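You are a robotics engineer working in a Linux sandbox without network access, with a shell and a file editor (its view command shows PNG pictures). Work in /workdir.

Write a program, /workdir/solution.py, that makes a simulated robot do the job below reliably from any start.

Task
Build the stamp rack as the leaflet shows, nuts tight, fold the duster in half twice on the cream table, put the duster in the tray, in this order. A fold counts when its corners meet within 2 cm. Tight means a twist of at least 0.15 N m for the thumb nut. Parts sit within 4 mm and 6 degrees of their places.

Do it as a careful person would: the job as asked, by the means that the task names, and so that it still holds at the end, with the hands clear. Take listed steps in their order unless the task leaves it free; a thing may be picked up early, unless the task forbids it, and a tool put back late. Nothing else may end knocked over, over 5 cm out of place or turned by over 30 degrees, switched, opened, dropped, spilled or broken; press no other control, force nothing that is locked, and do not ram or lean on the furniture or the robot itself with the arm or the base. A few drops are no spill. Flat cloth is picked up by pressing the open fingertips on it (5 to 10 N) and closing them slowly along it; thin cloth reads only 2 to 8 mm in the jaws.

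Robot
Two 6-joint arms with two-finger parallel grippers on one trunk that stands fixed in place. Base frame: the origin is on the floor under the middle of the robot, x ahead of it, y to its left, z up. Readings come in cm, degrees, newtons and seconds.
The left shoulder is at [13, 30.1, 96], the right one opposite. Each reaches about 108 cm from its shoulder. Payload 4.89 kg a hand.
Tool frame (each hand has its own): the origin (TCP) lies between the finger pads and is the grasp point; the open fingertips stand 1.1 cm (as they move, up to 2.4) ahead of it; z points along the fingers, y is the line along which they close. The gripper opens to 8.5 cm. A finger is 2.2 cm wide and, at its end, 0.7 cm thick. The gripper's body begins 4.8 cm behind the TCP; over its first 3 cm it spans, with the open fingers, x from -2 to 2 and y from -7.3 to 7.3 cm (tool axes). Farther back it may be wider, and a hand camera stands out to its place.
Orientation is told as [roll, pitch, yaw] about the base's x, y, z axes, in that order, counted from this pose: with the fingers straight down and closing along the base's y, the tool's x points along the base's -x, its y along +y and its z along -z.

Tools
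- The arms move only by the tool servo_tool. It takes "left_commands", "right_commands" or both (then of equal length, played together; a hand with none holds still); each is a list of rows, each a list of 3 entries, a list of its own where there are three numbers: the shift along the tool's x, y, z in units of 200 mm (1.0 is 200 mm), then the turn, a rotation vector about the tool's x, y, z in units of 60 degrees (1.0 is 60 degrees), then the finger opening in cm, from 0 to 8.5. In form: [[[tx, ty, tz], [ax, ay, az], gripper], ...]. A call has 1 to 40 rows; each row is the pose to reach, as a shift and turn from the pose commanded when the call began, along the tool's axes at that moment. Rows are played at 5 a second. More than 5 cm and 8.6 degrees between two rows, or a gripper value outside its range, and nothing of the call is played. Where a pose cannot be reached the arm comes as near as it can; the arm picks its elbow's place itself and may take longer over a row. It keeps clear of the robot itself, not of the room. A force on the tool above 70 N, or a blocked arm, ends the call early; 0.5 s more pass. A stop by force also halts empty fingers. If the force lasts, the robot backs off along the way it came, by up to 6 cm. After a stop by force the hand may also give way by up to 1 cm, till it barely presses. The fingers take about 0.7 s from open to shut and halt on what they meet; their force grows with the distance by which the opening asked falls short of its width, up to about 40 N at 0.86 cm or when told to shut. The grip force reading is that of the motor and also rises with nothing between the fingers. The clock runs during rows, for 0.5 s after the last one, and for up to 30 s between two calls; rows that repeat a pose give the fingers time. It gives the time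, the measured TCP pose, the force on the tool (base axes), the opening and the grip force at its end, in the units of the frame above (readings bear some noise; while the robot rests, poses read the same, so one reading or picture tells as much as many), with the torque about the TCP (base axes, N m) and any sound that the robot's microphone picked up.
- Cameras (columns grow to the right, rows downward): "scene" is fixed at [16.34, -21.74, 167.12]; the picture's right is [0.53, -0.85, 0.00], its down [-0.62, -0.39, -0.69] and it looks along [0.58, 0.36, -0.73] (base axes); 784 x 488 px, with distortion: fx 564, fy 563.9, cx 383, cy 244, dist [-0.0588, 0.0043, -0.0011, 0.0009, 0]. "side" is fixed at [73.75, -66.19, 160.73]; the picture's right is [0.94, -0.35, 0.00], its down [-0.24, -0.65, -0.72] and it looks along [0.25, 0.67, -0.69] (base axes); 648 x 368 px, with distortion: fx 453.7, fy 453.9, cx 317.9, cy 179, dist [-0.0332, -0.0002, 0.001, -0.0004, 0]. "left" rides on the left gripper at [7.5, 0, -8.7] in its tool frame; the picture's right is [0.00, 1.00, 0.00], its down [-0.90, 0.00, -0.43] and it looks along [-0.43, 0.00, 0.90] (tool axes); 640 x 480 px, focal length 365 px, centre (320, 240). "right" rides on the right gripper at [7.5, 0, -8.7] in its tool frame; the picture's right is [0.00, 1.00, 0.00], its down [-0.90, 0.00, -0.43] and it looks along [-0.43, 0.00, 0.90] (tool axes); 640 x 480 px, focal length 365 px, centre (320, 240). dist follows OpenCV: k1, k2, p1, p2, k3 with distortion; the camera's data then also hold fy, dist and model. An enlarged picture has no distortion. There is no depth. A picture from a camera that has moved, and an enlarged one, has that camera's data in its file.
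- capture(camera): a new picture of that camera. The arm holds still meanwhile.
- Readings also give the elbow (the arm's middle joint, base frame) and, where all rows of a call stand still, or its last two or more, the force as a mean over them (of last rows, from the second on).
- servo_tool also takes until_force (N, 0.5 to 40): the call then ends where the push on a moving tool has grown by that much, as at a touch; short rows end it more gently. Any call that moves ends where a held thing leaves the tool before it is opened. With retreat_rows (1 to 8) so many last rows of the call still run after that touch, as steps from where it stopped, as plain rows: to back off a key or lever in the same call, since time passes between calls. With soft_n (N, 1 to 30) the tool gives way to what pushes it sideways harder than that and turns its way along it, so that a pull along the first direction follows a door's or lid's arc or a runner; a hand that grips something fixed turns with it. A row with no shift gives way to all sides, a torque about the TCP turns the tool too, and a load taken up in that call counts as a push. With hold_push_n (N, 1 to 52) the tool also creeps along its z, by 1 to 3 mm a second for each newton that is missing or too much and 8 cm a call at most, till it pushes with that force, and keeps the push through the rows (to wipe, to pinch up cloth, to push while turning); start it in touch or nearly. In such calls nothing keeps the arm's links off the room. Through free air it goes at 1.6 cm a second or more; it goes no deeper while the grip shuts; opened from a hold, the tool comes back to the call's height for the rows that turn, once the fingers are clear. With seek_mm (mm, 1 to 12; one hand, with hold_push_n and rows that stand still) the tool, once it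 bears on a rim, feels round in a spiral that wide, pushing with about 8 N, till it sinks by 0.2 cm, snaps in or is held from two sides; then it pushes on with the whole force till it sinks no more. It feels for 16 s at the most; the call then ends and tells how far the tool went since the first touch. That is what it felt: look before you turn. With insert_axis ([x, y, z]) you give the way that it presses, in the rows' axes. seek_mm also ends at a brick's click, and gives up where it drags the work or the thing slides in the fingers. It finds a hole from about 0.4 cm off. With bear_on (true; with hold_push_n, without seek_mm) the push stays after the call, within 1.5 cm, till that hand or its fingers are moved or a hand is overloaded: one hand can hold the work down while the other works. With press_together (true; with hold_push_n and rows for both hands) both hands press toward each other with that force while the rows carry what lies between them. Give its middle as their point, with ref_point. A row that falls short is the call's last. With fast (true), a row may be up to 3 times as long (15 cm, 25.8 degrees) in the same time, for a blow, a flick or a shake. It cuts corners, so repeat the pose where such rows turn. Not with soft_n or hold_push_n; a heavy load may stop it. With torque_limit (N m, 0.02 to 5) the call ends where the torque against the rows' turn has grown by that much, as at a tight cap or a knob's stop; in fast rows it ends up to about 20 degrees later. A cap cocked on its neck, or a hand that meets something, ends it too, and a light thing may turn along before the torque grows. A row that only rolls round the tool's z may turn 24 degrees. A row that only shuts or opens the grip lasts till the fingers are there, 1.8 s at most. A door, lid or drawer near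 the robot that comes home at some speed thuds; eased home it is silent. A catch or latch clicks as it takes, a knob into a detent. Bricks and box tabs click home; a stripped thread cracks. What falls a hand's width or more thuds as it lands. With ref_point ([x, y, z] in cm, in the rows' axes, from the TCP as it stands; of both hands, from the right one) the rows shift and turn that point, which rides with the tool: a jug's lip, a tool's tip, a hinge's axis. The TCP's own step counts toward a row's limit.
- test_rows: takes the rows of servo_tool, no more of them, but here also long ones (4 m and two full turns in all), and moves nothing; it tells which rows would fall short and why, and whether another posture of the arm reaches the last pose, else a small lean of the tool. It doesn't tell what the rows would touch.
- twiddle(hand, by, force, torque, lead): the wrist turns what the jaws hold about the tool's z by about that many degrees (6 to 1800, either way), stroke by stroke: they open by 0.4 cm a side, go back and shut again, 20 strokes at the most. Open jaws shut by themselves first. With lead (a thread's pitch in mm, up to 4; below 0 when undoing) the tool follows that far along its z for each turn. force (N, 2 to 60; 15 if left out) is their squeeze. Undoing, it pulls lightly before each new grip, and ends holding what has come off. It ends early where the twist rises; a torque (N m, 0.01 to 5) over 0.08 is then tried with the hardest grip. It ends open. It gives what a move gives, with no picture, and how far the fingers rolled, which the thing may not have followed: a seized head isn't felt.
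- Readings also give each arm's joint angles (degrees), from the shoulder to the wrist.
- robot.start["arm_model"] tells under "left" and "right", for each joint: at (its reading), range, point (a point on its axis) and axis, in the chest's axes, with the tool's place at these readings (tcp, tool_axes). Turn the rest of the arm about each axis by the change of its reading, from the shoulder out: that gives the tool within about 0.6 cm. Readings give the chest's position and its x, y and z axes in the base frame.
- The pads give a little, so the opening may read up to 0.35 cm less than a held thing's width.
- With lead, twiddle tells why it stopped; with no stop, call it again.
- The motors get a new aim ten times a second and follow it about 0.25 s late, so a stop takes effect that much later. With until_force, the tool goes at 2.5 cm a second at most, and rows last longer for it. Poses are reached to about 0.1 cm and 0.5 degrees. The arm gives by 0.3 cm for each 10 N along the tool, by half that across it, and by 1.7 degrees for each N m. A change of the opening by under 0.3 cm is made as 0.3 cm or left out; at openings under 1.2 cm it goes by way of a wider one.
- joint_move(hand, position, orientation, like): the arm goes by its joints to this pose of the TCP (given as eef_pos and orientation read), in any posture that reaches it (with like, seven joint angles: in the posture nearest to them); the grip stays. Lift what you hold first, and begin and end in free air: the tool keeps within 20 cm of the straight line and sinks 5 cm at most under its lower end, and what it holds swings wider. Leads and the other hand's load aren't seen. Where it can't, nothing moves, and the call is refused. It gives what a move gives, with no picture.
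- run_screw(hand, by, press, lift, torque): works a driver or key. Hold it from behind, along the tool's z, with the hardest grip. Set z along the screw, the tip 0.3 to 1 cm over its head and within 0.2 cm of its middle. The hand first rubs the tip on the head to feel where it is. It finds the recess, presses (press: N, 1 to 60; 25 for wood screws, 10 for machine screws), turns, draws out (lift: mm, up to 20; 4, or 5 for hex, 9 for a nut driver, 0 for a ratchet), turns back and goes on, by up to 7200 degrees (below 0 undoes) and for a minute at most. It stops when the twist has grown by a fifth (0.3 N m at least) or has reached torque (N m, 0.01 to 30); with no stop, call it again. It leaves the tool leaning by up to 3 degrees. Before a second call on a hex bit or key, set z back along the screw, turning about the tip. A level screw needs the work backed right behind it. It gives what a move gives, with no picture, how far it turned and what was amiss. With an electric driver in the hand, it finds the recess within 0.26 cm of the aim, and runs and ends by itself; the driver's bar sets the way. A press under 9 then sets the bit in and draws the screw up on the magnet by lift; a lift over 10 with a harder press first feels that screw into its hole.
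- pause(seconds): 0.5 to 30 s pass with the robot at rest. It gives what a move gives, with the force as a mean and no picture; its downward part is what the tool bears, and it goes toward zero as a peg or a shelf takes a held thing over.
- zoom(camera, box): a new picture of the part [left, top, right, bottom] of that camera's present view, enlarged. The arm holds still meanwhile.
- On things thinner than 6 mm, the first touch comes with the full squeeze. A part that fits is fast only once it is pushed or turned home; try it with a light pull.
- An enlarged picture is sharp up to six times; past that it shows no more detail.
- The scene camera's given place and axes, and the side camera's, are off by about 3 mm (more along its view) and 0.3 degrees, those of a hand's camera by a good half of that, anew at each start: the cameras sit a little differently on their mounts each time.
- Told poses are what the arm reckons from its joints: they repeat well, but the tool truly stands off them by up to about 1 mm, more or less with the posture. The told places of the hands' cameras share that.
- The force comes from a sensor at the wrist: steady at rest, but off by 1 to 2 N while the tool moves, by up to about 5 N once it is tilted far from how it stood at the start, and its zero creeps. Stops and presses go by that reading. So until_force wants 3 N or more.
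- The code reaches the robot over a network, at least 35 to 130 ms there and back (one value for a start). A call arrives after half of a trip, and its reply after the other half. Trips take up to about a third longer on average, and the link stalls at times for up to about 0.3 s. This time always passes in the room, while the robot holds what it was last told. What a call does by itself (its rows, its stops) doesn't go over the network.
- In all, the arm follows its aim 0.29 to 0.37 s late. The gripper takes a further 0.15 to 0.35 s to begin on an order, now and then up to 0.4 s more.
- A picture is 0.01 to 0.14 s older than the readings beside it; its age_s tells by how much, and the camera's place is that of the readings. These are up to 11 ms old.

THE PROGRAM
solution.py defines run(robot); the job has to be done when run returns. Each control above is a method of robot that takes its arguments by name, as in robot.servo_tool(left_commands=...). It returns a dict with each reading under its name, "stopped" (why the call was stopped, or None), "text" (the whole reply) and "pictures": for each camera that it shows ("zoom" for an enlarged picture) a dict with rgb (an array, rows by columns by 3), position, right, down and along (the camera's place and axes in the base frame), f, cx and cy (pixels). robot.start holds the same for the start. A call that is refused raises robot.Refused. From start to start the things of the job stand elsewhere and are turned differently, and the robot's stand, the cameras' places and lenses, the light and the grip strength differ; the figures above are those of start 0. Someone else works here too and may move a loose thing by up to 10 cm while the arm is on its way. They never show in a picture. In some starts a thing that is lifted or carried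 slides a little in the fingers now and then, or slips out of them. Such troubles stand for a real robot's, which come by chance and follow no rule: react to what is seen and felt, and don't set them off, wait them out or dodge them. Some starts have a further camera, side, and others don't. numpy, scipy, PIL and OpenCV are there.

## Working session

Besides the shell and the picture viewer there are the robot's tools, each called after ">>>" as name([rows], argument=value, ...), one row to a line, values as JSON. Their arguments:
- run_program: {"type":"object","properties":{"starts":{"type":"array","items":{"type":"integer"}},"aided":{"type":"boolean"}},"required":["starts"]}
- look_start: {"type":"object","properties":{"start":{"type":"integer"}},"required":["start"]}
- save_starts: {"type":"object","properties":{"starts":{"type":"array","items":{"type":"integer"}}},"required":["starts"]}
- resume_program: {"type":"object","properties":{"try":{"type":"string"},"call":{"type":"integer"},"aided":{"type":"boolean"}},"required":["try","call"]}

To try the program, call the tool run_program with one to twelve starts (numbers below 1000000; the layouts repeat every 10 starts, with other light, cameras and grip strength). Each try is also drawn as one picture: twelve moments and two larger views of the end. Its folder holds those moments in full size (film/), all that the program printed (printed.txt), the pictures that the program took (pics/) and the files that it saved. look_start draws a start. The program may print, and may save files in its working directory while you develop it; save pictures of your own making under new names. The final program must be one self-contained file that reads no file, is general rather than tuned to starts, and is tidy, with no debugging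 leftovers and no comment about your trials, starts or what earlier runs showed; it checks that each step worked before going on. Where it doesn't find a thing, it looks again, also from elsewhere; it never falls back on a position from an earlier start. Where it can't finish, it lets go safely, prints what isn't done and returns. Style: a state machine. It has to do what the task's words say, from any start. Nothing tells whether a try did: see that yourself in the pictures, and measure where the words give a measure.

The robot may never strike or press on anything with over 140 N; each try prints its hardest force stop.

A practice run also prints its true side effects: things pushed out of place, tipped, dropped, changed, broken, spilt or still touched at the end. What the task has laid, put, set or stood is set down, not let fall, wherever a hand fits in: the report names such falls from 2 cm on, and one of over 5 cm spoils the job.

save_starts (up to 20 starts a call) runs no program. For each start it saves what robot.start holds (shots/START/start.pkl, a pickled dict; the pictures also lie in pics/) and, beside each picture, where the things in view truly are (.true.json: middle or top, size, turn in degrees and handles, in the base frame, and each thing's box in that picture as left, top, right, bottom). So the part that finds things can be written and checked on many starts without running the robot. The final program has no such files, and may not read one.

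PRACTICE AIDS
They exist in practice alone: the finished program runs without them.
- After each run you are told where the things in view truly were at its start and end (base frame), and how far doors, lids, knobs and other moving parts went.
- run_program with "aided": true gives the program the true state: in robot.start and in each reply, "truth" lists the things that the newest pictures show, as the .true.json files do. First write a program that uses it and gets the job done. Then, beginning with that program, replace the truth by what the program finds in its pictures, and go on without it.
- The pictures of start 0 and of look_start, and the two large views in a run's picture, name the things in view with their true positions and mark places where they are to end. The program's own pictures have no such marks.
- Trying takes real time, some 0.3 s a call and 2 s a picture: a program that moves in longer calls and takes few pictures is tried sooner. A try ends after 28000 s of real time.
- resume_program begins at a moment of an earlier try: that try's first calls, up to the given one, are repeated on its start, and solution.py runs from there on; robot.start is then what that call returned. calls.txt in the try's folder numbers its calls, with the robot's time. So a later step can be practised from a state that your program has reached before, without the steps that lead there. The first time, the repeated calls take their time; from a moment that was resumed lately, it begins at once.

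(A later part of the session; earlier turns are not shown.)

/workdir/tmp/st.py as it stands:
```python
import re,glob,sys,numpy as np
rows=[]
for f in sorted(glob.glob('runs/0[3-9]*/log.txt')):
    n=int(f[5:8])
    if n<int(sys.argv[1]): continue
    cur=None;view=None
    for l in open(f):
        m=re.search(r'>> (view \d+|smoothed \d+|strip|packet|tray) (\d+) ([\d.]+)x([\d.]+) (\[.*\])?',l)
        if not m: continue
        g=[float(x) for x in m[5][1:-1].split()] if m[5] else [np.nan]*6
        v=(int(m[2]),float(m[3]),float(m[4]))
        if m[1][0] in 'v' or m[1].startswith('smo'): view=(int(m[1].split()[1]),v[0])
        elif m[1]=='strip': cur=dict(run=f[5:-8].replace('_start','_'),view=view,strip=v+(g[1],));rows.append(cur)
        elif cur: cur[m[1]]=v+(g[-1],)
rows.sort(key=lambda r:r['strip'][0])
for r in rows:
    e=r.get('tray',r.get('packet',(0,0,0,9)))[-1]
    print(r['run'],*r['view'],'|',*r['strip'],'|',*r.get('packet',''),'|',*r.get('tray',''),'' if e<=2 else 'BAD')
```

```bash
cd /workdir; python3 tmp/st.py 40 | awk -F'|' '{n=split($3,a," "); m=split($4,b," "); if ((n==4 && a[4]>=1.6) || (m==4 && b[4]>=1.6)) print}'; python3 tmp/st.py 40 | awk -F'|' '{m=split($4,b," "); if (m==4) print b[4]}' | sort -n | tr '\n' ' '
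```

```text
047_164 24 856 | 408 35.8 12.3 0.4 | 232 18.2 13.7 2.8 | BAD
047_160 24 848 | 410 35.8 12.9 3.4 | 221 17.8 13.5 5.2 | BAD
047_162 24 836 | 410 36.3 12.3 1.6 | 225 18.2 12.9 2.2 | 202 18.1 13.0 2.1 BAD
050_178 24 744 | 415 35.7 12.5 1.6 | 224 17.9 13.1 1.7 | 211 16.4 14.8 8.1 BAD
043_156 23 735 | 416 35.5 12.5 2.7 | 217 18.1 12.6 9.4 | 275 23.9 16.1 23.8 BAD
047_162 24 838 | 416 36.2 12.4 3.2 | 226 17.6 13.6 4.1 | BAD
047_167 24 837 | 416 36.8 12.5 2.5 | 219 17.9 13.2 2.2 | 217 17.9 12.8 2.6 BAD
040_120 24 850 | 418 37.1 12.5 3.5 | 219 18.0 13.0 3.5 | 233 17.8 14.4 2.6 BAD
040_124 24 818 | 418 36.1 12.6 2.6 | 238 18.2 14.4 9.5 | BAD
040_124 24 807 | 419 37.7 12.3 6.8 | 234 19.3 14.8 7.0 | BAD
047_162 24 836 | 419 36.4 12.5 2.8 | 234 17.6 13.9 3.6 | BAD
050_172 24 742 | 419 35.9 12.5 1.6 | 217 17.9 12.8 1.9 | 211 17.5 12.8 1.1 
050_179 24 856 | 419 36.1 12.6 0.8 | 225 17.8 13.5 2.0 | 
050_180 24 846 | 419 35.9 12.4 1.0 | 219 17.9 12.8 1.7 | 213 17.5 12.7 1.4 
047_163 24 849 | 420 36.0 12.4 0.9 | 223 17.9 13.2 1.7 | 215 17.6 12.7 1.2 
047_164 22 711 | 420 36.8 12.5 3.3 | 207 17.8 12.4 4.6 | 202 18.1 12.0 5.6 BAD
040_120 24 854 | 421 36.0 12.5 1.0 | 219 17.9 12.9 2.0 | 220 17.9 12.9 1.7 
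050_173 24 844 | 421 36.0 12.5 0.5 | 217 17.7 12.7 1.6 | 211 17.5 12.7 1.0 
050_178 24 850 | 421 35.8 12.5 0.9 | 220 17.8 12.9 2.1 | 213 17.7 12.6 1.5 
040_121 24 847 | 422 38.1 13.4 5.0 | 241 20.0 13.9 9.9 | BAD
050_174 24 849 | 422 36.3 12.5 0.8 | 222 18.1 12.9 1.6 | 214 17.7 12.7 1.8 
050_176 24 835 | 422 36.0 12.5 1.2 | 215 17.7 12.8 1.6 | 213 17.6 12.8 0.8 
040_125 24 852 | 423 36.3 13.2 3.2 | 222 18.2 13.5 3.4 | BAD
043_152 22 718 | 423 36.0 12.5 1.1 | 222 17.9 12.9 1.9 | 216 17.7 12.9 1.4 
043_153 22 744 | 423 36.0 12.5 1.7 | 217 17.8 12.8 1.8 | 213 17.5 12.8 1.7 
043_158 24 817 | 423 36.0 12.6 1.5 | 213 17.7 12.8 1.6 | 209 17.6 12.8 1.1 
0.8 0.8 0.8 0.8 0.9 0.9 0.9 0.9 1.0 1.0 1.0 1.1 1.1 1.1 1.1 1.1 1.1 1.2 1.2 1.2 1.3 1.4 1.4 1.4 1.5 1.5 1.5 1.5 1.7 1.7 1.8 Traceback (most recent call last):
  File "/workdir/tmp/st.py", line 18, in <module>
    print(r['run'],*r['view'],'|',*r['strip'],'|',*r.get('packet',''),'|',*r.get('tray',''),'' if e<=2 else 'BAD')
    ~~~~~^^^^^^^^^^^^^^^^^^^^^^^^^^^^^^^^^^^^^^^^^^^^^^^^^^^^^^^^^^^^^^^^^^^^^^^^^^^^^^^^^^^^^^^^^^^^^^^^^^^^^^^^^
TypeError: Value after * must be an iterable, not NoneType
Traceback (most recent call last):
  File "/workdir/tmp/st.py", line 18, in <module>
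    print(r['run'],*r['view'],'|',*r['strip'],'|',*r.get('packet',''),'|',*r.get('tray',''),'' if e<=2 else 'BAD')
    ~~~~~^^^^^^^^^^^^^^^^^^^^^^^^^^^^^^^^^^^^^^^^^^^^^^^^^^^^^^^^^^^^^^^^^^^^^^^^^^^^^^^^^^^^^^^^^^^^^^^^^^^^^^^^^
TypeError: Value after * must be an iterable, not NoneType
```

```bash
cd /workdir; sed -i "s/\*r\['view'\],/*(r['view'] or (0,0)),/" tmp/st.py; python3 tmp/st.py 43 | awk -F'|' '{n=split($3,a," "); m=split($4,b," "); split($2,s," "); if (s[1]>=423 && ((n==4 && a[4]>=1.7) || (m==4 && b[4]>=1.6))) print}'; python3 tmp/st.py 43 | awk -F'|' '{m=split($4,b," "); n=split($3,a," "); if (m==4) print b[4]"/"a[4]}' | sort -n | tr '\n' ' '; grep -n "==\|clamped\|>>" runs/050_start177/log.txt | sed -n 1,40p | cut -c1-110 | tail -22
```

```text
043_152 22 718 | 423 36.0 12.5 1.1 | 222 17.9 12.9 1.9 | 216 17.7 12.9 1.4 
043_153 22 744 | 423 36.0 12.5 1.7 | 217 17.8 12.8 1.8 | 213 17.5 12.8 1.7 
052_177 0 0 | 423 35.9 12.5 1.9 | 216 18.2 12.8 2.7 | 217 18.1 12.7 1.9 
047_160 22 684 | 424 36.2 12.4 1.4 | 216 17.8 12.8 2.3 | 212 17.8 12.7 1.8 
047_165 23 741 | 425 35.9 12.5 1.1 | 217 17.9 12.8 2.0 | 215 17.8 12.7 1.9 
043_157 24 853 | 426 36.1 12.6 1.6 | 220 17.9 12.9 1.9 | 219 17.7 13.3 2.1 BAD
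050_176 24 837 | 426 36.2 12.4 1.1 | 212 17.8 12.7 3.8 | 215 17.7 12.9 1.9 
050_177 24 746 | 426 36.0 12.6 1.9 | 217 17.7 12.7 2.7 | 210 17.5 12.7 1.9 
050_179 24 817 | 426 36.1 12.6 1.7 | 218 17.8 12.8 1.7 | 207 17.5 12.8 0.9 
0.8/0.9 0.8/1.2 0.8/1.6 0.9/0.8 0.9/1.1 0.9/1.3 0.9/1.5 0.9/1.7 1.0/0.9 1.0/1.0 1.0/1.1 1.0/1.6 1.1/1.3 1.1/1.3 1.1/1.6 1.1/1.9 1.2/1.7 1.3/1.6 1.4/1.5 1.4/1.7 1.4/1.9 1.5/1.4 1.5/1.5 1.5/2.1 1.7/1.8 1.8/1.6 1.8/2.3 1.9/2.0 1.9/2.7 1.9/2.7 1.9/3.8 129:[146 308s] clamped 5 0.35 [ 6.9 -1.3  1.1]
137:[157 332s] >> packet 217 17.7x12.7 [0.5 0.6 0.9 2.6 2.7 2.7]
138:[157 332s] == stow
143:[164 346s] clamped 0 0.49 [ 1.4 -2.1  4.5]
155:[174 367s] >> tray 210 17.5x12.7 [0.3 0.5 0.5 1.8 1.8 1.9]
156:[174 367s] >> stow: forced
157:[174 367s] == set_duster_down
158:[175 370s] == find_tray
161:[177 372s] == inspect_duster
163:[179 376s] >> view 0 214 17.7x12.8 [0.3 0.5 0.5 1.8 1.8 1.9]
164:[179 376s] == lift_duster
171:[186 393s] == catch_corner
182:[199 418s] == catch_corner
194:[212 447s] == find_long_edge
204:[219 463s] == spread
217:[232 499s] == inspect_duster
219:[234 503s] >> view 0 619 35.8x19.1 [10.1 14.8 34.6 35.5 36.4 37.9]
220:[234 503s] == spread
234:[248 538s] == inspect_duster
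238:[254 546s] >> view 24 851 35.4x24.5 [24.4 24.5 34.8 34.9 42.  43.1]
239:[254 546s] == smooth
246:[264 568s] >> smoothed 24 850 35.5x24.7 [24.4 24.5 34.7 34.9 42.1 43. ]
```

```bash
cd /workdir; sed -n 118,156p runs/050_start177/log.txt | cut -c1-150 | grep -v carry; grep -n -B9 -A6 ">> packet 212" runs/050_start176/log.txt | cut -c1-150 | grep -v carry
```

```text
[134 283s] last 8.60 1.20 0
[141 298s] #27 area 426 36.0x12.6 ([[56.6, 42.5, 73.9], [57.8, 7.3, 74.0], [58.4, 7.2, 74.1], [58.0, 42.6, 72.6]], 0.49)
[141 298s] >> strip 426 36.0x12.6 [ 0.6  1.9 35.2 35.3 35.3 35.4]
[141 298s] ends [-1.38 -2.  ] [35.77]
[141 298s] == fold_twice
[144 304s] #28 - ([[56.6, 42.5, 73.9], [57.8, 7.3, 74.0], [58.4, 7.2, 74.1], [58.0, 42.6, 72.6]], 0.49)
[146 308s] clamped 5 0.35 [ 6.9 -1.3  1.1]
[147 308s] #29 - ([[56.4, 42.2, 75.8], [57.6, 7.7, 74.0], [58.2, 7.6, 74.1], [58.5, 42.2, 74.3]], 0.49)
[151 318s] #30 - ([[57.3, 9.6, 77.2], [57.7, 7.3, 74.1], [58.1, 7.3, 74.1], [59.3, 7.9, 75.9]], 0.26)
[157 332s] #31 area 217 17.7x12.7 ([[57.2, 7.6, 74.1], [57.5, 7.2, 74.1], [58.1, 7.3, 74.1], [58.2, 7.9, 76.6]], 0.26)
[157 332s] >> packet 217 17.7x12.7 [0.5 0.6 0.9 2.6 2.7 2.7]
[157 332s] == stow
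[159 336s] tray [79.66 -9.48 76.  ] 3.00 1.00
[159 336s] #32 - ([[57.2, 7.6, 74.1], [57.5, 7.2, 74.1], [58.1, 7.3, 74.1], [58.2, 7.9, 76.6]], 0.26)
[162 342s] #33 - ([[57.2, 7.6, 74.1], [57.5, 7.2, 74.1], [58.1, 7.3, 74.1], [58.2, 7.9, 76.6]], 0.26)
[164 346s] clamped 0 0.49 [ 1.4 -2.1  4.5]
[165 346s] #34 - ([[56.9, 7.5, 75.5], [57.2, 7.2, 75.2], [57.8, 7.3, 74.7], [56.7, 7.7, 75.8]], 0.25)
[168 353s] tray [80.43 -8.99 76.  ] 3.00 0.50
[168 353s] #35 - ([[88.5, -1.3, 100.8], [88.6, -1.6, 100.3], [88.8, -1.4, 99.6], [88.4, -1.1, 101.0]], 0.11)
[170 359s] #36 - ([[78.7, -17.0, 78.0], [79.0, -17.3, 77.6], [79.4, -17.2, 77.0], [78.6, -16.9, 78.3]], 0.25)
[174 367s] tray [80.18 -9.27 76.  ] 3.00 0.57
[174 367s] #37 - ([[77.7, -17.7, 74.7], [77.9, -17.9, 74.7], [78.1, -17.5, 74.5], [77.9, -17.3, 76.4]], 0.26)
[174 367s] #38 area 210 17.5x12.7 ([[77.7, -17.7, 74.7], [77.9, -17.9, 74.7], [78.1, -17.5, 74.5], [77.9, -17.3, 76.4]], 0.26)
[174 367s] >> tray 210 17.5x12.7 [0.3 0.5 0.5 1.8 1.8 1.9]
[174 367s] >> stow: forced
311-[336 724s] #77 - ([[57.7, 2.3, 74.0], [57.3, 38.0, 72.8], [56.6, 38.2, 73.6], [57.5, 2.7, 74.1]], 0.49)
312-[338 728s] clamped 0 0.29 [3.5 2.2 6.4]
313-[339 728s] #78 - ([[57.4, 2.9, 73.7], [58.8, 36.3, 74.1], [56.3, 38.2, 75.9], [57.2, 3.3, 73.8]], 0.5)
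316-[343 738s] #79 - ([[57.2, 2.1, 73.3], [59.7, 4.8, 75.7], [57.1, 3.5, 77.4], [57.1, 2.6, 73.4]], 0.26)
319-[349 753s] #80 area 212 17.8x12.7 ([[57.2, 2.1, 73.3], [58.7, 3.8, 76.3], [57.9, 2.0, 74.4], [57.0, 2.5, 73.5]], 0.26)
320:[349 753s] >> packet 212 17.8x12.7 [0.5 1.3 1.4 2.7 3.5 3.8]
321-[349 753s] == stow
322-[351 756s] tray [ 78.22 -15.    76.  ] -12.00 1.00
323-[351 756s] #81 - ([[57.2, 2.1, 73.3], [58.7, 3.8, 76.3], [57.9, 2.0, 74.4], [57.0, 2.5, 73.5]], 0.26)
325-[354 763s] #82 - ([[57.2, 2.1, 73.3], [58.7, 3.8, 76.3], [57.9, 2.0, 74.4], [57.0, 2.5, 73.5]], 0.26)
326-[356 767s] clamped 0 0.64 [-0.5  1.5  9.1]
```

```bash
cd /workdir && ls && wc -l src/*.py && cat build.py
```

```text
build.py
core.py
cs.py
dev.py
dev_a.py
dev_c.py
dev_e1.py
dev_e2.py
dev_e3.py
dev_e4.py
dev_e5.py
dev_f.py
dev_f1.py
dev_f2.py
dev_f3.py
dev_g.py
dev_h.py
dev_log.py
dev_t.py
ed.py
exp1.py
last.sh
lib0.py
mont.py
pick.py
pics
runs
seq.py
sh.py
shots
show_truth.py
solution.py
src
start0
tmp
v.sh
vis.py
    25 src/00_head.py
   109 src/10_geom.py
   196 src/15_shapes.py
   283 src/20_arm.py
   259 src/30_vision.py
   215 src/40_bench.py
   296 src/50_plan.py
   266 src/60_handling.py
   361 src/70_rack.py
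   121 src/75_outline.py
   336 src/80_cloth.py
   272 src/85_fold.py
   193 src/90_job.py
  2932 total
import glob,sys
final='--final' in sys.argv
parts=[open(f).read().rstrip('\n') for f in sorted(glob.glob('/workdir/src/*.py'))]
core='\n\n\n'.join(parts)+'\n'
open('/workdir/core.py','w').write(core)
if final: core=__import__('re').sub(r'\n{4,}','\n\n\n',''.join(l for l in core.splitlines(True) if '#DEV' not in l))
open('/workdir/solution.py','w').write(core+''.join('\n\n'+open(f).read() for f in sys.argv[1:] if not f.startswith('--')))
compile(open('/workdir/solution.py').read(),'solution.py','exec')
```

```bash
cd /workdir && cat src/70_rack.py
```

```text
# ---------------------------------------------------------------- building the rack

Place = namedtuple("Place", "kind colour frame entry drop", defaults=[0.0])

BAR_UNDER = SOCKET_FLOOR + POST_TOP
BAR_TOP = BAR_UNDER + BAR_THICK
# The leaflet's steps in order: each part's place on the base, how far above it the part first
# engages, and how far above it the fingers may have to let go.
PLACES = [
    Place("pad", "purple", pose((0, 0, RECESS_FLOOR)), BASE_TOP - RECESS_FLOOR, 0.15),
    *(Place("post", "walnut", pose((0, y, SOCKET_FLOOR)), BASE_TOP - SOCKET_FLOOR) for y in (-SOCKET_Y, SOCKET_Y)),
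    Place("bar", "beech", pose((0, 0, BAR_UNDER)), STUD_TOP - POST_TOP),
    *(Place("nut", "brass", pose((0, y, BAR_TOP)), STUD_TOP - POST_TOP - BAR_THICK) for y in (-SOCKET_Y, SOCKET_Y)),
    *(Place("stamp", colour, pose((0, y, BAR_TOP - COLLAR_UNDER)), 1.1, 0.7) for colour, y in SLOT_Y.items()),
    *(Place("knob", "black", pose((0, y, BAR_TOP + COLLAR_TOP - COLLAR_UNDER)), PEG_TOP - COLLAR_TOP)
      for y in SLOT_Y.values()),
]
PECKS = [np.zeros(3)] + [radius * heading(angle) for radius, angles in (
    (0.17, (0, 180, 60, 240, 120, 300)), (0.32, (0, 180, 36, 216, 144, 324, 72, 252, 108, 288))) for angle in angles]
LOW_CORNERS = ((-1, 1), (-1, -1), (-1, 1))
ROLL_LIMIT = 155
THREAD_PITCH = 0.1
# The angle through which a nut runs down its stud before it nears the bar.
FREE_RUN = 2050
# The twist (N m) to try for with each fresh grip on a nut; all are above the 0.15 that counts as tight.
TWISTS = (0.26, 0.23, 0.19)


class Builder(Handler):
    """Puts the kit's parts in their places, one at a time."""

    def __init__(self, rig, arm):
        super().__init__(rig, arm)
        self.filled = {}
        self.home = self.unfinished = None

    def target(self, place):
        return self.bench.base.pose @ place.frame

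    @property
    def open_places(self):
        return [index for index in range(len(PLACES)) if index not in self.filled]

    def candidates(self, place):
        return [part for part in self.bench.parts
                if (part.kind, part.colour) == (place.kind, place.colour) and not part.fitted]

    def seen_at(self, part, frame, views, ways=SLIDING):
        """The part's fit near a pose if the views show its outline and its colour there, else None."""
        others = self.bench.known(part)
        fit = fit_shape(part.shape, frame, views, ways, FINE, others)
        points = apply(fit.pose, part.shape.core[part.shape.core[:, 2] < (2.1 if part.kind == "stamp" else 99)])
        shades = np.concatenate([view.colour_at(part.colour, points)[
            view.shows(points) & ~hidden_by(others, points, view.eye)] for view in views])
        self.note("seen", part, f"{fit.score:.2f}/{fit.seen} colour {shades.sum():.0f}/{len(shades)}", fit.pose[:3, 3] - frame[:3, 3])  #DEV
        return fit if fit.score > (0.2 if shades.sum() > 0.15 * len(shades) else 0.45) else None

    def follow_rack(self, views):
        """Move what has been built to where the views show its bar, or else its base. Returns how far that is."""
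        bench, built = self.bench, [self.bench.base, *self.filled.values()]
        anchor = next((part for part in built if part.kind == "bar"), bench.base)
        before = anchor.cloud
        fit = fit_shape(anchor.shape, anchor.pose, views, SLIDING, COARSE[1:], bench.known(anchor))
        for other in fits_nearby(anchor.shape, anchor.pose, views, bench.known(*built)):
            fit = other if other.score > fit.score + 0.03 else fit
        self.note("rack", anchor, fit.score, fit.pose[:3, 3] - anchor.pose[:3, 3])  #DEV
        if fit.score > SURE - 0.08 * bool(self.filled):
            change = fit.pose @ inverse(anchor.pose)
            for part in built:
                part.pose = change @ part.pose
        elif self.filled or not bench.search(anchor, views):
            raise Setback("the rack is not in sight")
        return norm(anchor.cloud - before).max()

    def look_at_rack(self, attempt):
        """Two views of the rack from its front, farther off at each attempt; the hand follows it if it has shifted."""
        for _ in range(3):
            views = []
            for y in (3.5, -3.5):
                self.travel(hand_pose(apply(self.bench.base.pose, (-8 - attempt, y, 23 + 2 * attempt))), WIDE)
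                views.append(self.rig.look(self.arm))
            if self.follow_rack(views) < 3:
                break
        return views

    def review(self, attempt=0):
        """Note which parts are in their places, and whether the next one has been left half in."""
        views = self.look_at_rack(attempt)
        for index, part in list(self.filled.items()):
            if not self.seen_at(part, part.pose, views):
                part.pose, part.fitted = None, False
                del self.filled[index]
        self.unfinished = None
        for place in [PLACES[index] for index in self.open_places[:1]]:
            part = min(self.candidates(place), key=lambda part: part.pose is not None)
            heights = (0, place.entry / 2, place.entry) if place.kind in ("nut", "knob") else (0,)
            fits = [self.seen_at(part, shifted(self.target(place), Z * up), views, UPRIGHT) for up in heights]
            if any(fits):
                part.pose, self.unfinished = max(filter(None, fits), key=lambda fit: fit.score).pose, part
        self.show("review", views)  #DEV

    def nearest_fitted(self, kind, target):
        return min((part for part in self.filled.values() if part.kind == kind),
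                   key=lambda part: norm(part.pose[:2, 3] - target[:2, 3]))

    def spare_at(self, base_pose):
        """How much of the arm's length is left at the farther nut, were the base at this pose."""
        return min(self.arm.posture(hand_pose(apply(base_pose, (0, y, BAR_TOP + 3.5)))).spare
                   for y in (-SOCKET_Y, SOCKET_Y))

    def site(self):
        """Where to build: where the base is, or a little nearer if the far nut would be out of reach there."""
        base = self.bench.base
        if self.spare_at(base.pose) > 0.7 and base.tilt < 3:
            return base.pose
        if self.home is None or norm(self.home[:3, 3] - base.pose[:3, 3]) > 5:
            self.home = level(at_height(base.pose[:3, 3], TABLE), base.yaw)
        space = Space(self.bench, *(part for part in self.bench.parts if part.round or part is base))
        outward, options = self.arm.outward(base.middle), [(self.spare_at(self.home), self.home)]
        for distance, aside, yaw in itertools.product(np.arange(0.6, 4.3, 0.6), range(-60, 61, 20), range(-8, 9, 4)):
            site = shifted(self.home @ level((0, 0, 0), yaw), -distance * heading(outward + aside))
            if space.admits_part(base, site, 0.8):
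                options.append((min(self.spare_at(site), 2.2) - 0.1 * distance - 0.02 * abs(yaw), site))
        return max(options, key=lambda option: option[0])[1]

    def prepare_site(self):
        """Move away the small parts that the rack would hem in, and bring the base within reach."""
        base, site = self.bench.base, self.site()
        for part in self.bench.known():
            on_table = self.bench.floor(part.middle, base, part) == TABLE
            if part.round and on_table and base.shape.depth(apply(inverse(site), part.cloud)).max() > -2.8:
                self.inspect(part)
                plan = self.planner.restaging(part)
                if plan:
                    self.restage(plan)
        if norm(apply(site, base.shape.hull) - apply(base.pose, base.shape.hull)).max() > 0.5:
            self.fetch([base], site)
            self.put_down(site)
            base.pose = level(at_height(base.pose[:3, 3], TABLE), base.yaw)
            self.inspect(base)

    def sight(self, part, point, radius, ways=freedom([X, Y])):
        """Refine a standing part's pose from an enlarged view round one of its points. Returns the shift."""
        view = self.rig.look_at(self.arm, [apply(part.pose, point)], radius)
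        if self.load:
            self.load.pose = self.load_pose
        fit = fit_shape(part.shape, part.pose, [view], ways, (0.6,) + FINE, self.bench.known(part), point)
        shift = apply(fit.pose, point) - apply(part.pose, point)
        self.note("sight", part, f"{fit.score:.2f}/{fit.seen}", shift)  #DEV
        if fit.score < 0.25 or norm(shift) > 1.0:
            self.show("lost", [view], part)  #DEV
            raise Setback(f"the {part.name} is not where it should be")
        part.pose = fit.pose
        self.show("sight", [view], part)  #DEV
        return shift

    def height_over(self, target):
        return self.load_pose[2, 3] - target[2, 3]

    def hold_at(self, frame, point=(0.0, 0.0, 0.0), tries=4):
        """Bring the load to a pose, with one of its points right on its place."""
        goal = self.hand_for(frame)
        if not self.arm.reaches(goal, -0.4):
            raise Setback(f"the arm cannot bring the {self.load.name} to its place in this grip")
        self.rig.move(self.arm, [goal], step=1.0, rest=1)
        self.rig.settle(self.arm, goal, apply(self.hold, point), tries=tries)
        self.check_hold()

    def peck(self, target, entry, depth, force):
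        """Lower the load onto a stud or peg, trying round about until it sinks by the given depth."""
        for offset in PECKS:
            self.hold_at(shifted(target, offset + Z * (entry + 0.4)))
            self.lower(entry + 0.7 + 0.05 * force, force)
            self.note("peck", self.load, offset, f"{self.height_over(target):.2f}/{entry:.2f}", self.load_pose[:2, 3] - target[:2, 3])  #DEV
            if self.height_over(target) < entry - depth:
                return
            self.rise(0.4)
        raise Setback(f"the {self.load.name} does not go on")

    def corner_first(self, target, entry):
        """Put a block into its hollow: one corner dips in and finds the hollow's corner, the rest follows."""
        half = self.load.shape.hull.max(0)[:2]
        for attempt, corner in enumerate(LOW_CORNERS):
            pivot, out = np.array([*(half * corner), 0]), np.array([*corner, 0]) * (0.2 + 0.08 * attempt)
            tilt = np.degrees([-corner[1] * 0.085 / half[1], corner[0] * 0.085 / half[0], 0])

            def at(shift, height, share):
                return target @ pose(pivot + shift + Z * height, turn(tilt * share)) @ pose(-pivot)

            self.hold_at(at(-out, entry + 0.5, 1), pivot, tries=2)
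            self.lower(1.3, 3.5)
            rim = apply(inverse(target) @ self.load_pose, pivot)[2]
            self.rig.glide(self.arm, [self.hand_for(at(0.9 * out, rim - 0.12, 1))], step=0.09)
            way = [at(0.9 * out, rim - 0.25, 0.5), at(0.8 * out, rim - 0.3, 0), at(0.8 * out, -0.6, 0)]
            self.rig.glide(self.arm, [self.hand_for(frame) for frame in way], step=0.18, until_force=9)
            self.check_hold()
            self.note("corner", self.load, f"rim {rim - entry:.2f} h {self.height_over(target):.2f}", self.arm.force, angle_between(self.load_pose[:3, 2], Z))  #DEV
            if self.height_over(target) < entry - 0.25:
                self.rig.glide(self.arm, [self.hand_for(pose(self.load_pose[:3, 3], target[:3, :3]))], step=0.2)
                self.lower(self.height_over(target) + 0.7, 8)
                if self.height_over(target) < 0.3:
                    return
            self.rise(entry + 0.8 - self.height_over(target))
        raise Setback(f"the {self.load.name} does not go into the base")

    def fit_pad(self, place, target):
        base = self.bench.base
        relative = inverse(base.pose) @ target
        self.sight(base, Z * BASE_TOP, 9.0, SLIDING)
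        self.corner_first(base.pose @ relative, place.entry)

    def fit_post(self, place, target):
        shift = self.sight(self.bench.base, at_height(place.frame[:3, 3], BASE_TOP), 4.0)
        self.corner_first(shifted(target, shift), place.entry)

    def fit_bar(self, place, target):
        studs, hand = [], self.arm.aim
        for y in (-SOCKET_Y, SOCKET_Y):
            post = self.nearest_fitted("post", target @ pose(Y * y))
            beside = apply(post.pose, Z * STUD_TOP) - 4.0 * hand[:3, 0] - 4.5 * target[:3, 0]
            self.travel(pose(at_height(beside, hand[2, 3]), hand[:3, :3]))
            self.sight(post, Z * POST_TOP, 2.2)
            studs.append(apply(post.pose, Z * STUD_TOP))
        self.note("studs", self.load, norm(studs[1] - studs[0]))  #DEV
        target = level(at_height(np.mean(studs, 0), target[2, 3]), bearing(studs[1] - studs[0]) - 90)
        self.travel(shifted(self.hand_for(target), Z * (place.entry + 1.6)))
        self.watch_hold()
        self.peck(target, place.entry, 0.9, 4.5)
        self.lower(self.height_over(target) + 0.6, 7)

    def fit_nut(self, place, target):
        bar, hole = self.nearest_fitted("bar", target), at_height(place.frame[:3, 3], BAR_THICK)
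        self.sight(bar, hole, 2.8)
        target = pose(at_height(apply(bar.pose, hole), target[2, 3]), target[:3, :3])
        self.hold_at(shifted(target, 0.7 * self.arm.aim[:3, 1] + Z * (place.entry + 0.5)), tries=0)
        if not self.lower(1.5, 4):
            raise Setback("the nut did not meet the stud")
        stud = self.height_over(target)
        self.rise(0.4)
        self.peck(target, stud, 0.14, 4)
        turned = self.screw_down(FREE_RUN)
        if turned < 0.55 * FREE_RUN:
            self.unscrew(turned + 200)
            raise Setback("the nut binds before it is down")

    def regrip_nut(self, roll, lead_in=1):
        """Let go of the nut, turn the wrist to an angle and grip the nut again."""
        self.rig.roll(self.arm, self.arm.roll - roll, self.grasp.width + 1.0, lead_in=lead_in, end_grip=0)
        self.check_hold()

    def screw_down(self, free_run):
        """Turn the nut stroke by stroke, slowly once past its free run, and tighten it. Returns the angle turned."""
        arm, turned, twists = self.arm, 0.0, list(TWISTS)
        while twists:
            if turned > 2 * FREE_RUN:
                raise Setback("the nut does not take the thread")
            if arm.roll < 30 - ROLL_LIMIT:
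                self.regrip_nut(ROLL_LIMIT)
            roll = arm.roll
            stroke, step = (free_run - turned, 23) if turned < free_run - 30 else (2 * ROLL_LIMIT, 8)
            stroke = min(stroke, roll + ROLL_LIMIT)
            bears = self.rig.roll(arm, stroke, 0, THREAD_PITCH * stroke / 360, step, torque_limit=0.1)
            self.check_hold()
            turned += roll - arm.roll
            self.note("stroke", self.load, round(turned), arm.position, arm.force, arm.torque[2], bool(bears))  #DEV
            if bears and self.tighten(twists.pop(0)):
                return turned
        self.release(gap=0.5, back=5.0)
        raise Setback("the nut does not get tight")

    def tighten(self, twist):
        """Grip the nut afresh and turn it bit by bit. Returns whether it comes to bear the twist.

        A push keeps the rack from turning along. The fingertips stay off the bar, whose friction would count as twist.
        """
        arm, on_bar = self.arm, TABLE + BAR_TOP + fingertip(self.grasp.width)
        self.rig.roll(arm, min(arm.roll + 40, 0), self.grasp.width + 1.0, lead_in=5)
        self.rise(max(on_bar + 0.55 - arm.position[2], 0))
        idle = arm.torque[2]
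        self.rig.set_grip(arm, 0)
        for lead_in in [4] + [0] * 17:
            self.rig.roll(arm, 5, 0, step=2.5, lead_in=lead_in, hold_push_n=8, bear_on=True)
            self.check_hold()
            self.note("tight", self.load, round(arm.roll), arm.position[2] - on_bar, arm.force, arm.torque[2] - idle)  #DEV
            if arm.position[2] < on_bar + 0.15:
                break
            if arm.torque[2] - idle > twist:
                return True
        return False

    def unscrew(self, angle):
        stroke = 2 * ROLL_LIMIT
        for _ in range(math.ceil(angle / stroke)):
            self.regrip_nut(-ROLL_LIMIT, lead_in=3)
            self.rig.roll(self.arm, -stroke, 0, -THREAD_PITCH * stroke / 360)

    def fit_stamp(self, place, target):
        bar = self.nearest_fitted("bar", target)
        self.sight(bar, at_height(place.frame[:3, 3], BAR_THICK), 4.0)
        target = pose(at_height(apply(bar.pose, place.frame[:3, 3]), target[2, 3]), target[:3, :3])
        front = -self.bench.base.pose[:3, 0]
        self.hold_at(shifted(target, 4.2 * front + Z * place.entry), Z * COLLAR_UNDER, tries=3)
        self.rig.glide(self.arm, [shifted(self.arm.aim, -4.2 * front)], step=0.4, until_force=4)
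        self.check_hold()
        self.note("slid", self.load, self.load_pose[:3, 3] - target[:3, 3], self.arm.force)  #DEV
        if norm((self.load_pose[:3, 3] - target[:3, 3])[:2]) > 0.35:
            raise Setback(f"the {self.load.name} does not go into its slot")
        self.lower(place.entry + 0.2, 3.5)

    def fit_knob(self, place, target):
        stamp = self.nearest_fitted("stamp", target)
        self.sight(stamp, Z * COLLAR_TOP, 1.8)
        target = pose(at_height(apply(stamp.pose, Z * PEG_TOP), target[2, 3]), target[:3, :3])
        self.peck(target, place.entry, 0.4, 9)
        self.lower(1.5, 24, step=0.12)
        self.note("press", self.load, self.height_over(target), self.arm.force, "snap" in self.rig.heard)  #DEV
        self.rig.glide(self.arm, [self.arm.pose], step=0.3)

    def press_knob(self, knob):
        """Push a knob that is on its peg home with the shut fingertips."""
        top = apply(knob.pose, 2 * knob.shape.middle)
        self.travel(hand_pose(top + Z * (fingertip(0) + 1.5)), 0)
        self.lower(4.0, 30, step=0.2)
        self.rise(4.0)

    def bring(self, place):
        """Fetch a part, put it in its place and let go. Returns the part."""
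        plan = self.fetch(self.candidates(place), shifted(self.target(place), Z * place.drop))
        part, target, front = plan.part, shifted(plan.target, -Z * place.drop), -self.bench.base.pose[:3, 0]
        waiting = 5.5 * front + Z * (place.entry + 2.0) if place.kind == "stamp" else Z * (place.entry + 4.0)
        self.travel(shifted(self.hand_for(target), waiting))
        self.watch_hold()
        getattr(self, f"fit_{place.kind}")(place, target)
        self.release(gap=0.5, back=7.0 if place.kind == "post" else 5.0)
        part.pose = pose(at_height(part.pose[:3, 3], target[2, 3]), target[:3, :3])
        return part

    def fit(self, index):
        """Fill one of PLACES, or finish the part that was left there, and check that the part sits there."""
        place, part = PLACES[index], self.unfinished
        self.unfinished, self.rig.heard = None, ""
        if part is None:
            part = self.bring(place)
        elif part.kind == "nut":
            plan = self.planner.mounting(part, part.pose, self.nearest_fitted("post", part.pose))
            if plan is None:
                raise Setback("the hand cannot get at the nut on its stud")
            self.seize(plan)
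            self.screw_down(0)
            self.release(gap=0.5, back=5.0)
        if part.kind == "knob" and "snap" not in self.rig.heard:
            self.press_knob(part)
            self.rig.set_grip(self.arm, 4.0)
        view = self.rig.look_at(self.arm, part.cloud)
        fit = self.seen_at(part, part.pose, [view])
        self.show("fitted", [view], part)  #DEV
        part.pose = fit and fit.pose
        if not fit:
            raise Setback(f"the {part.name} does not show in its place")
        part.fitted = self.bench.base.fitted = True
        self.filled[index] = part
```

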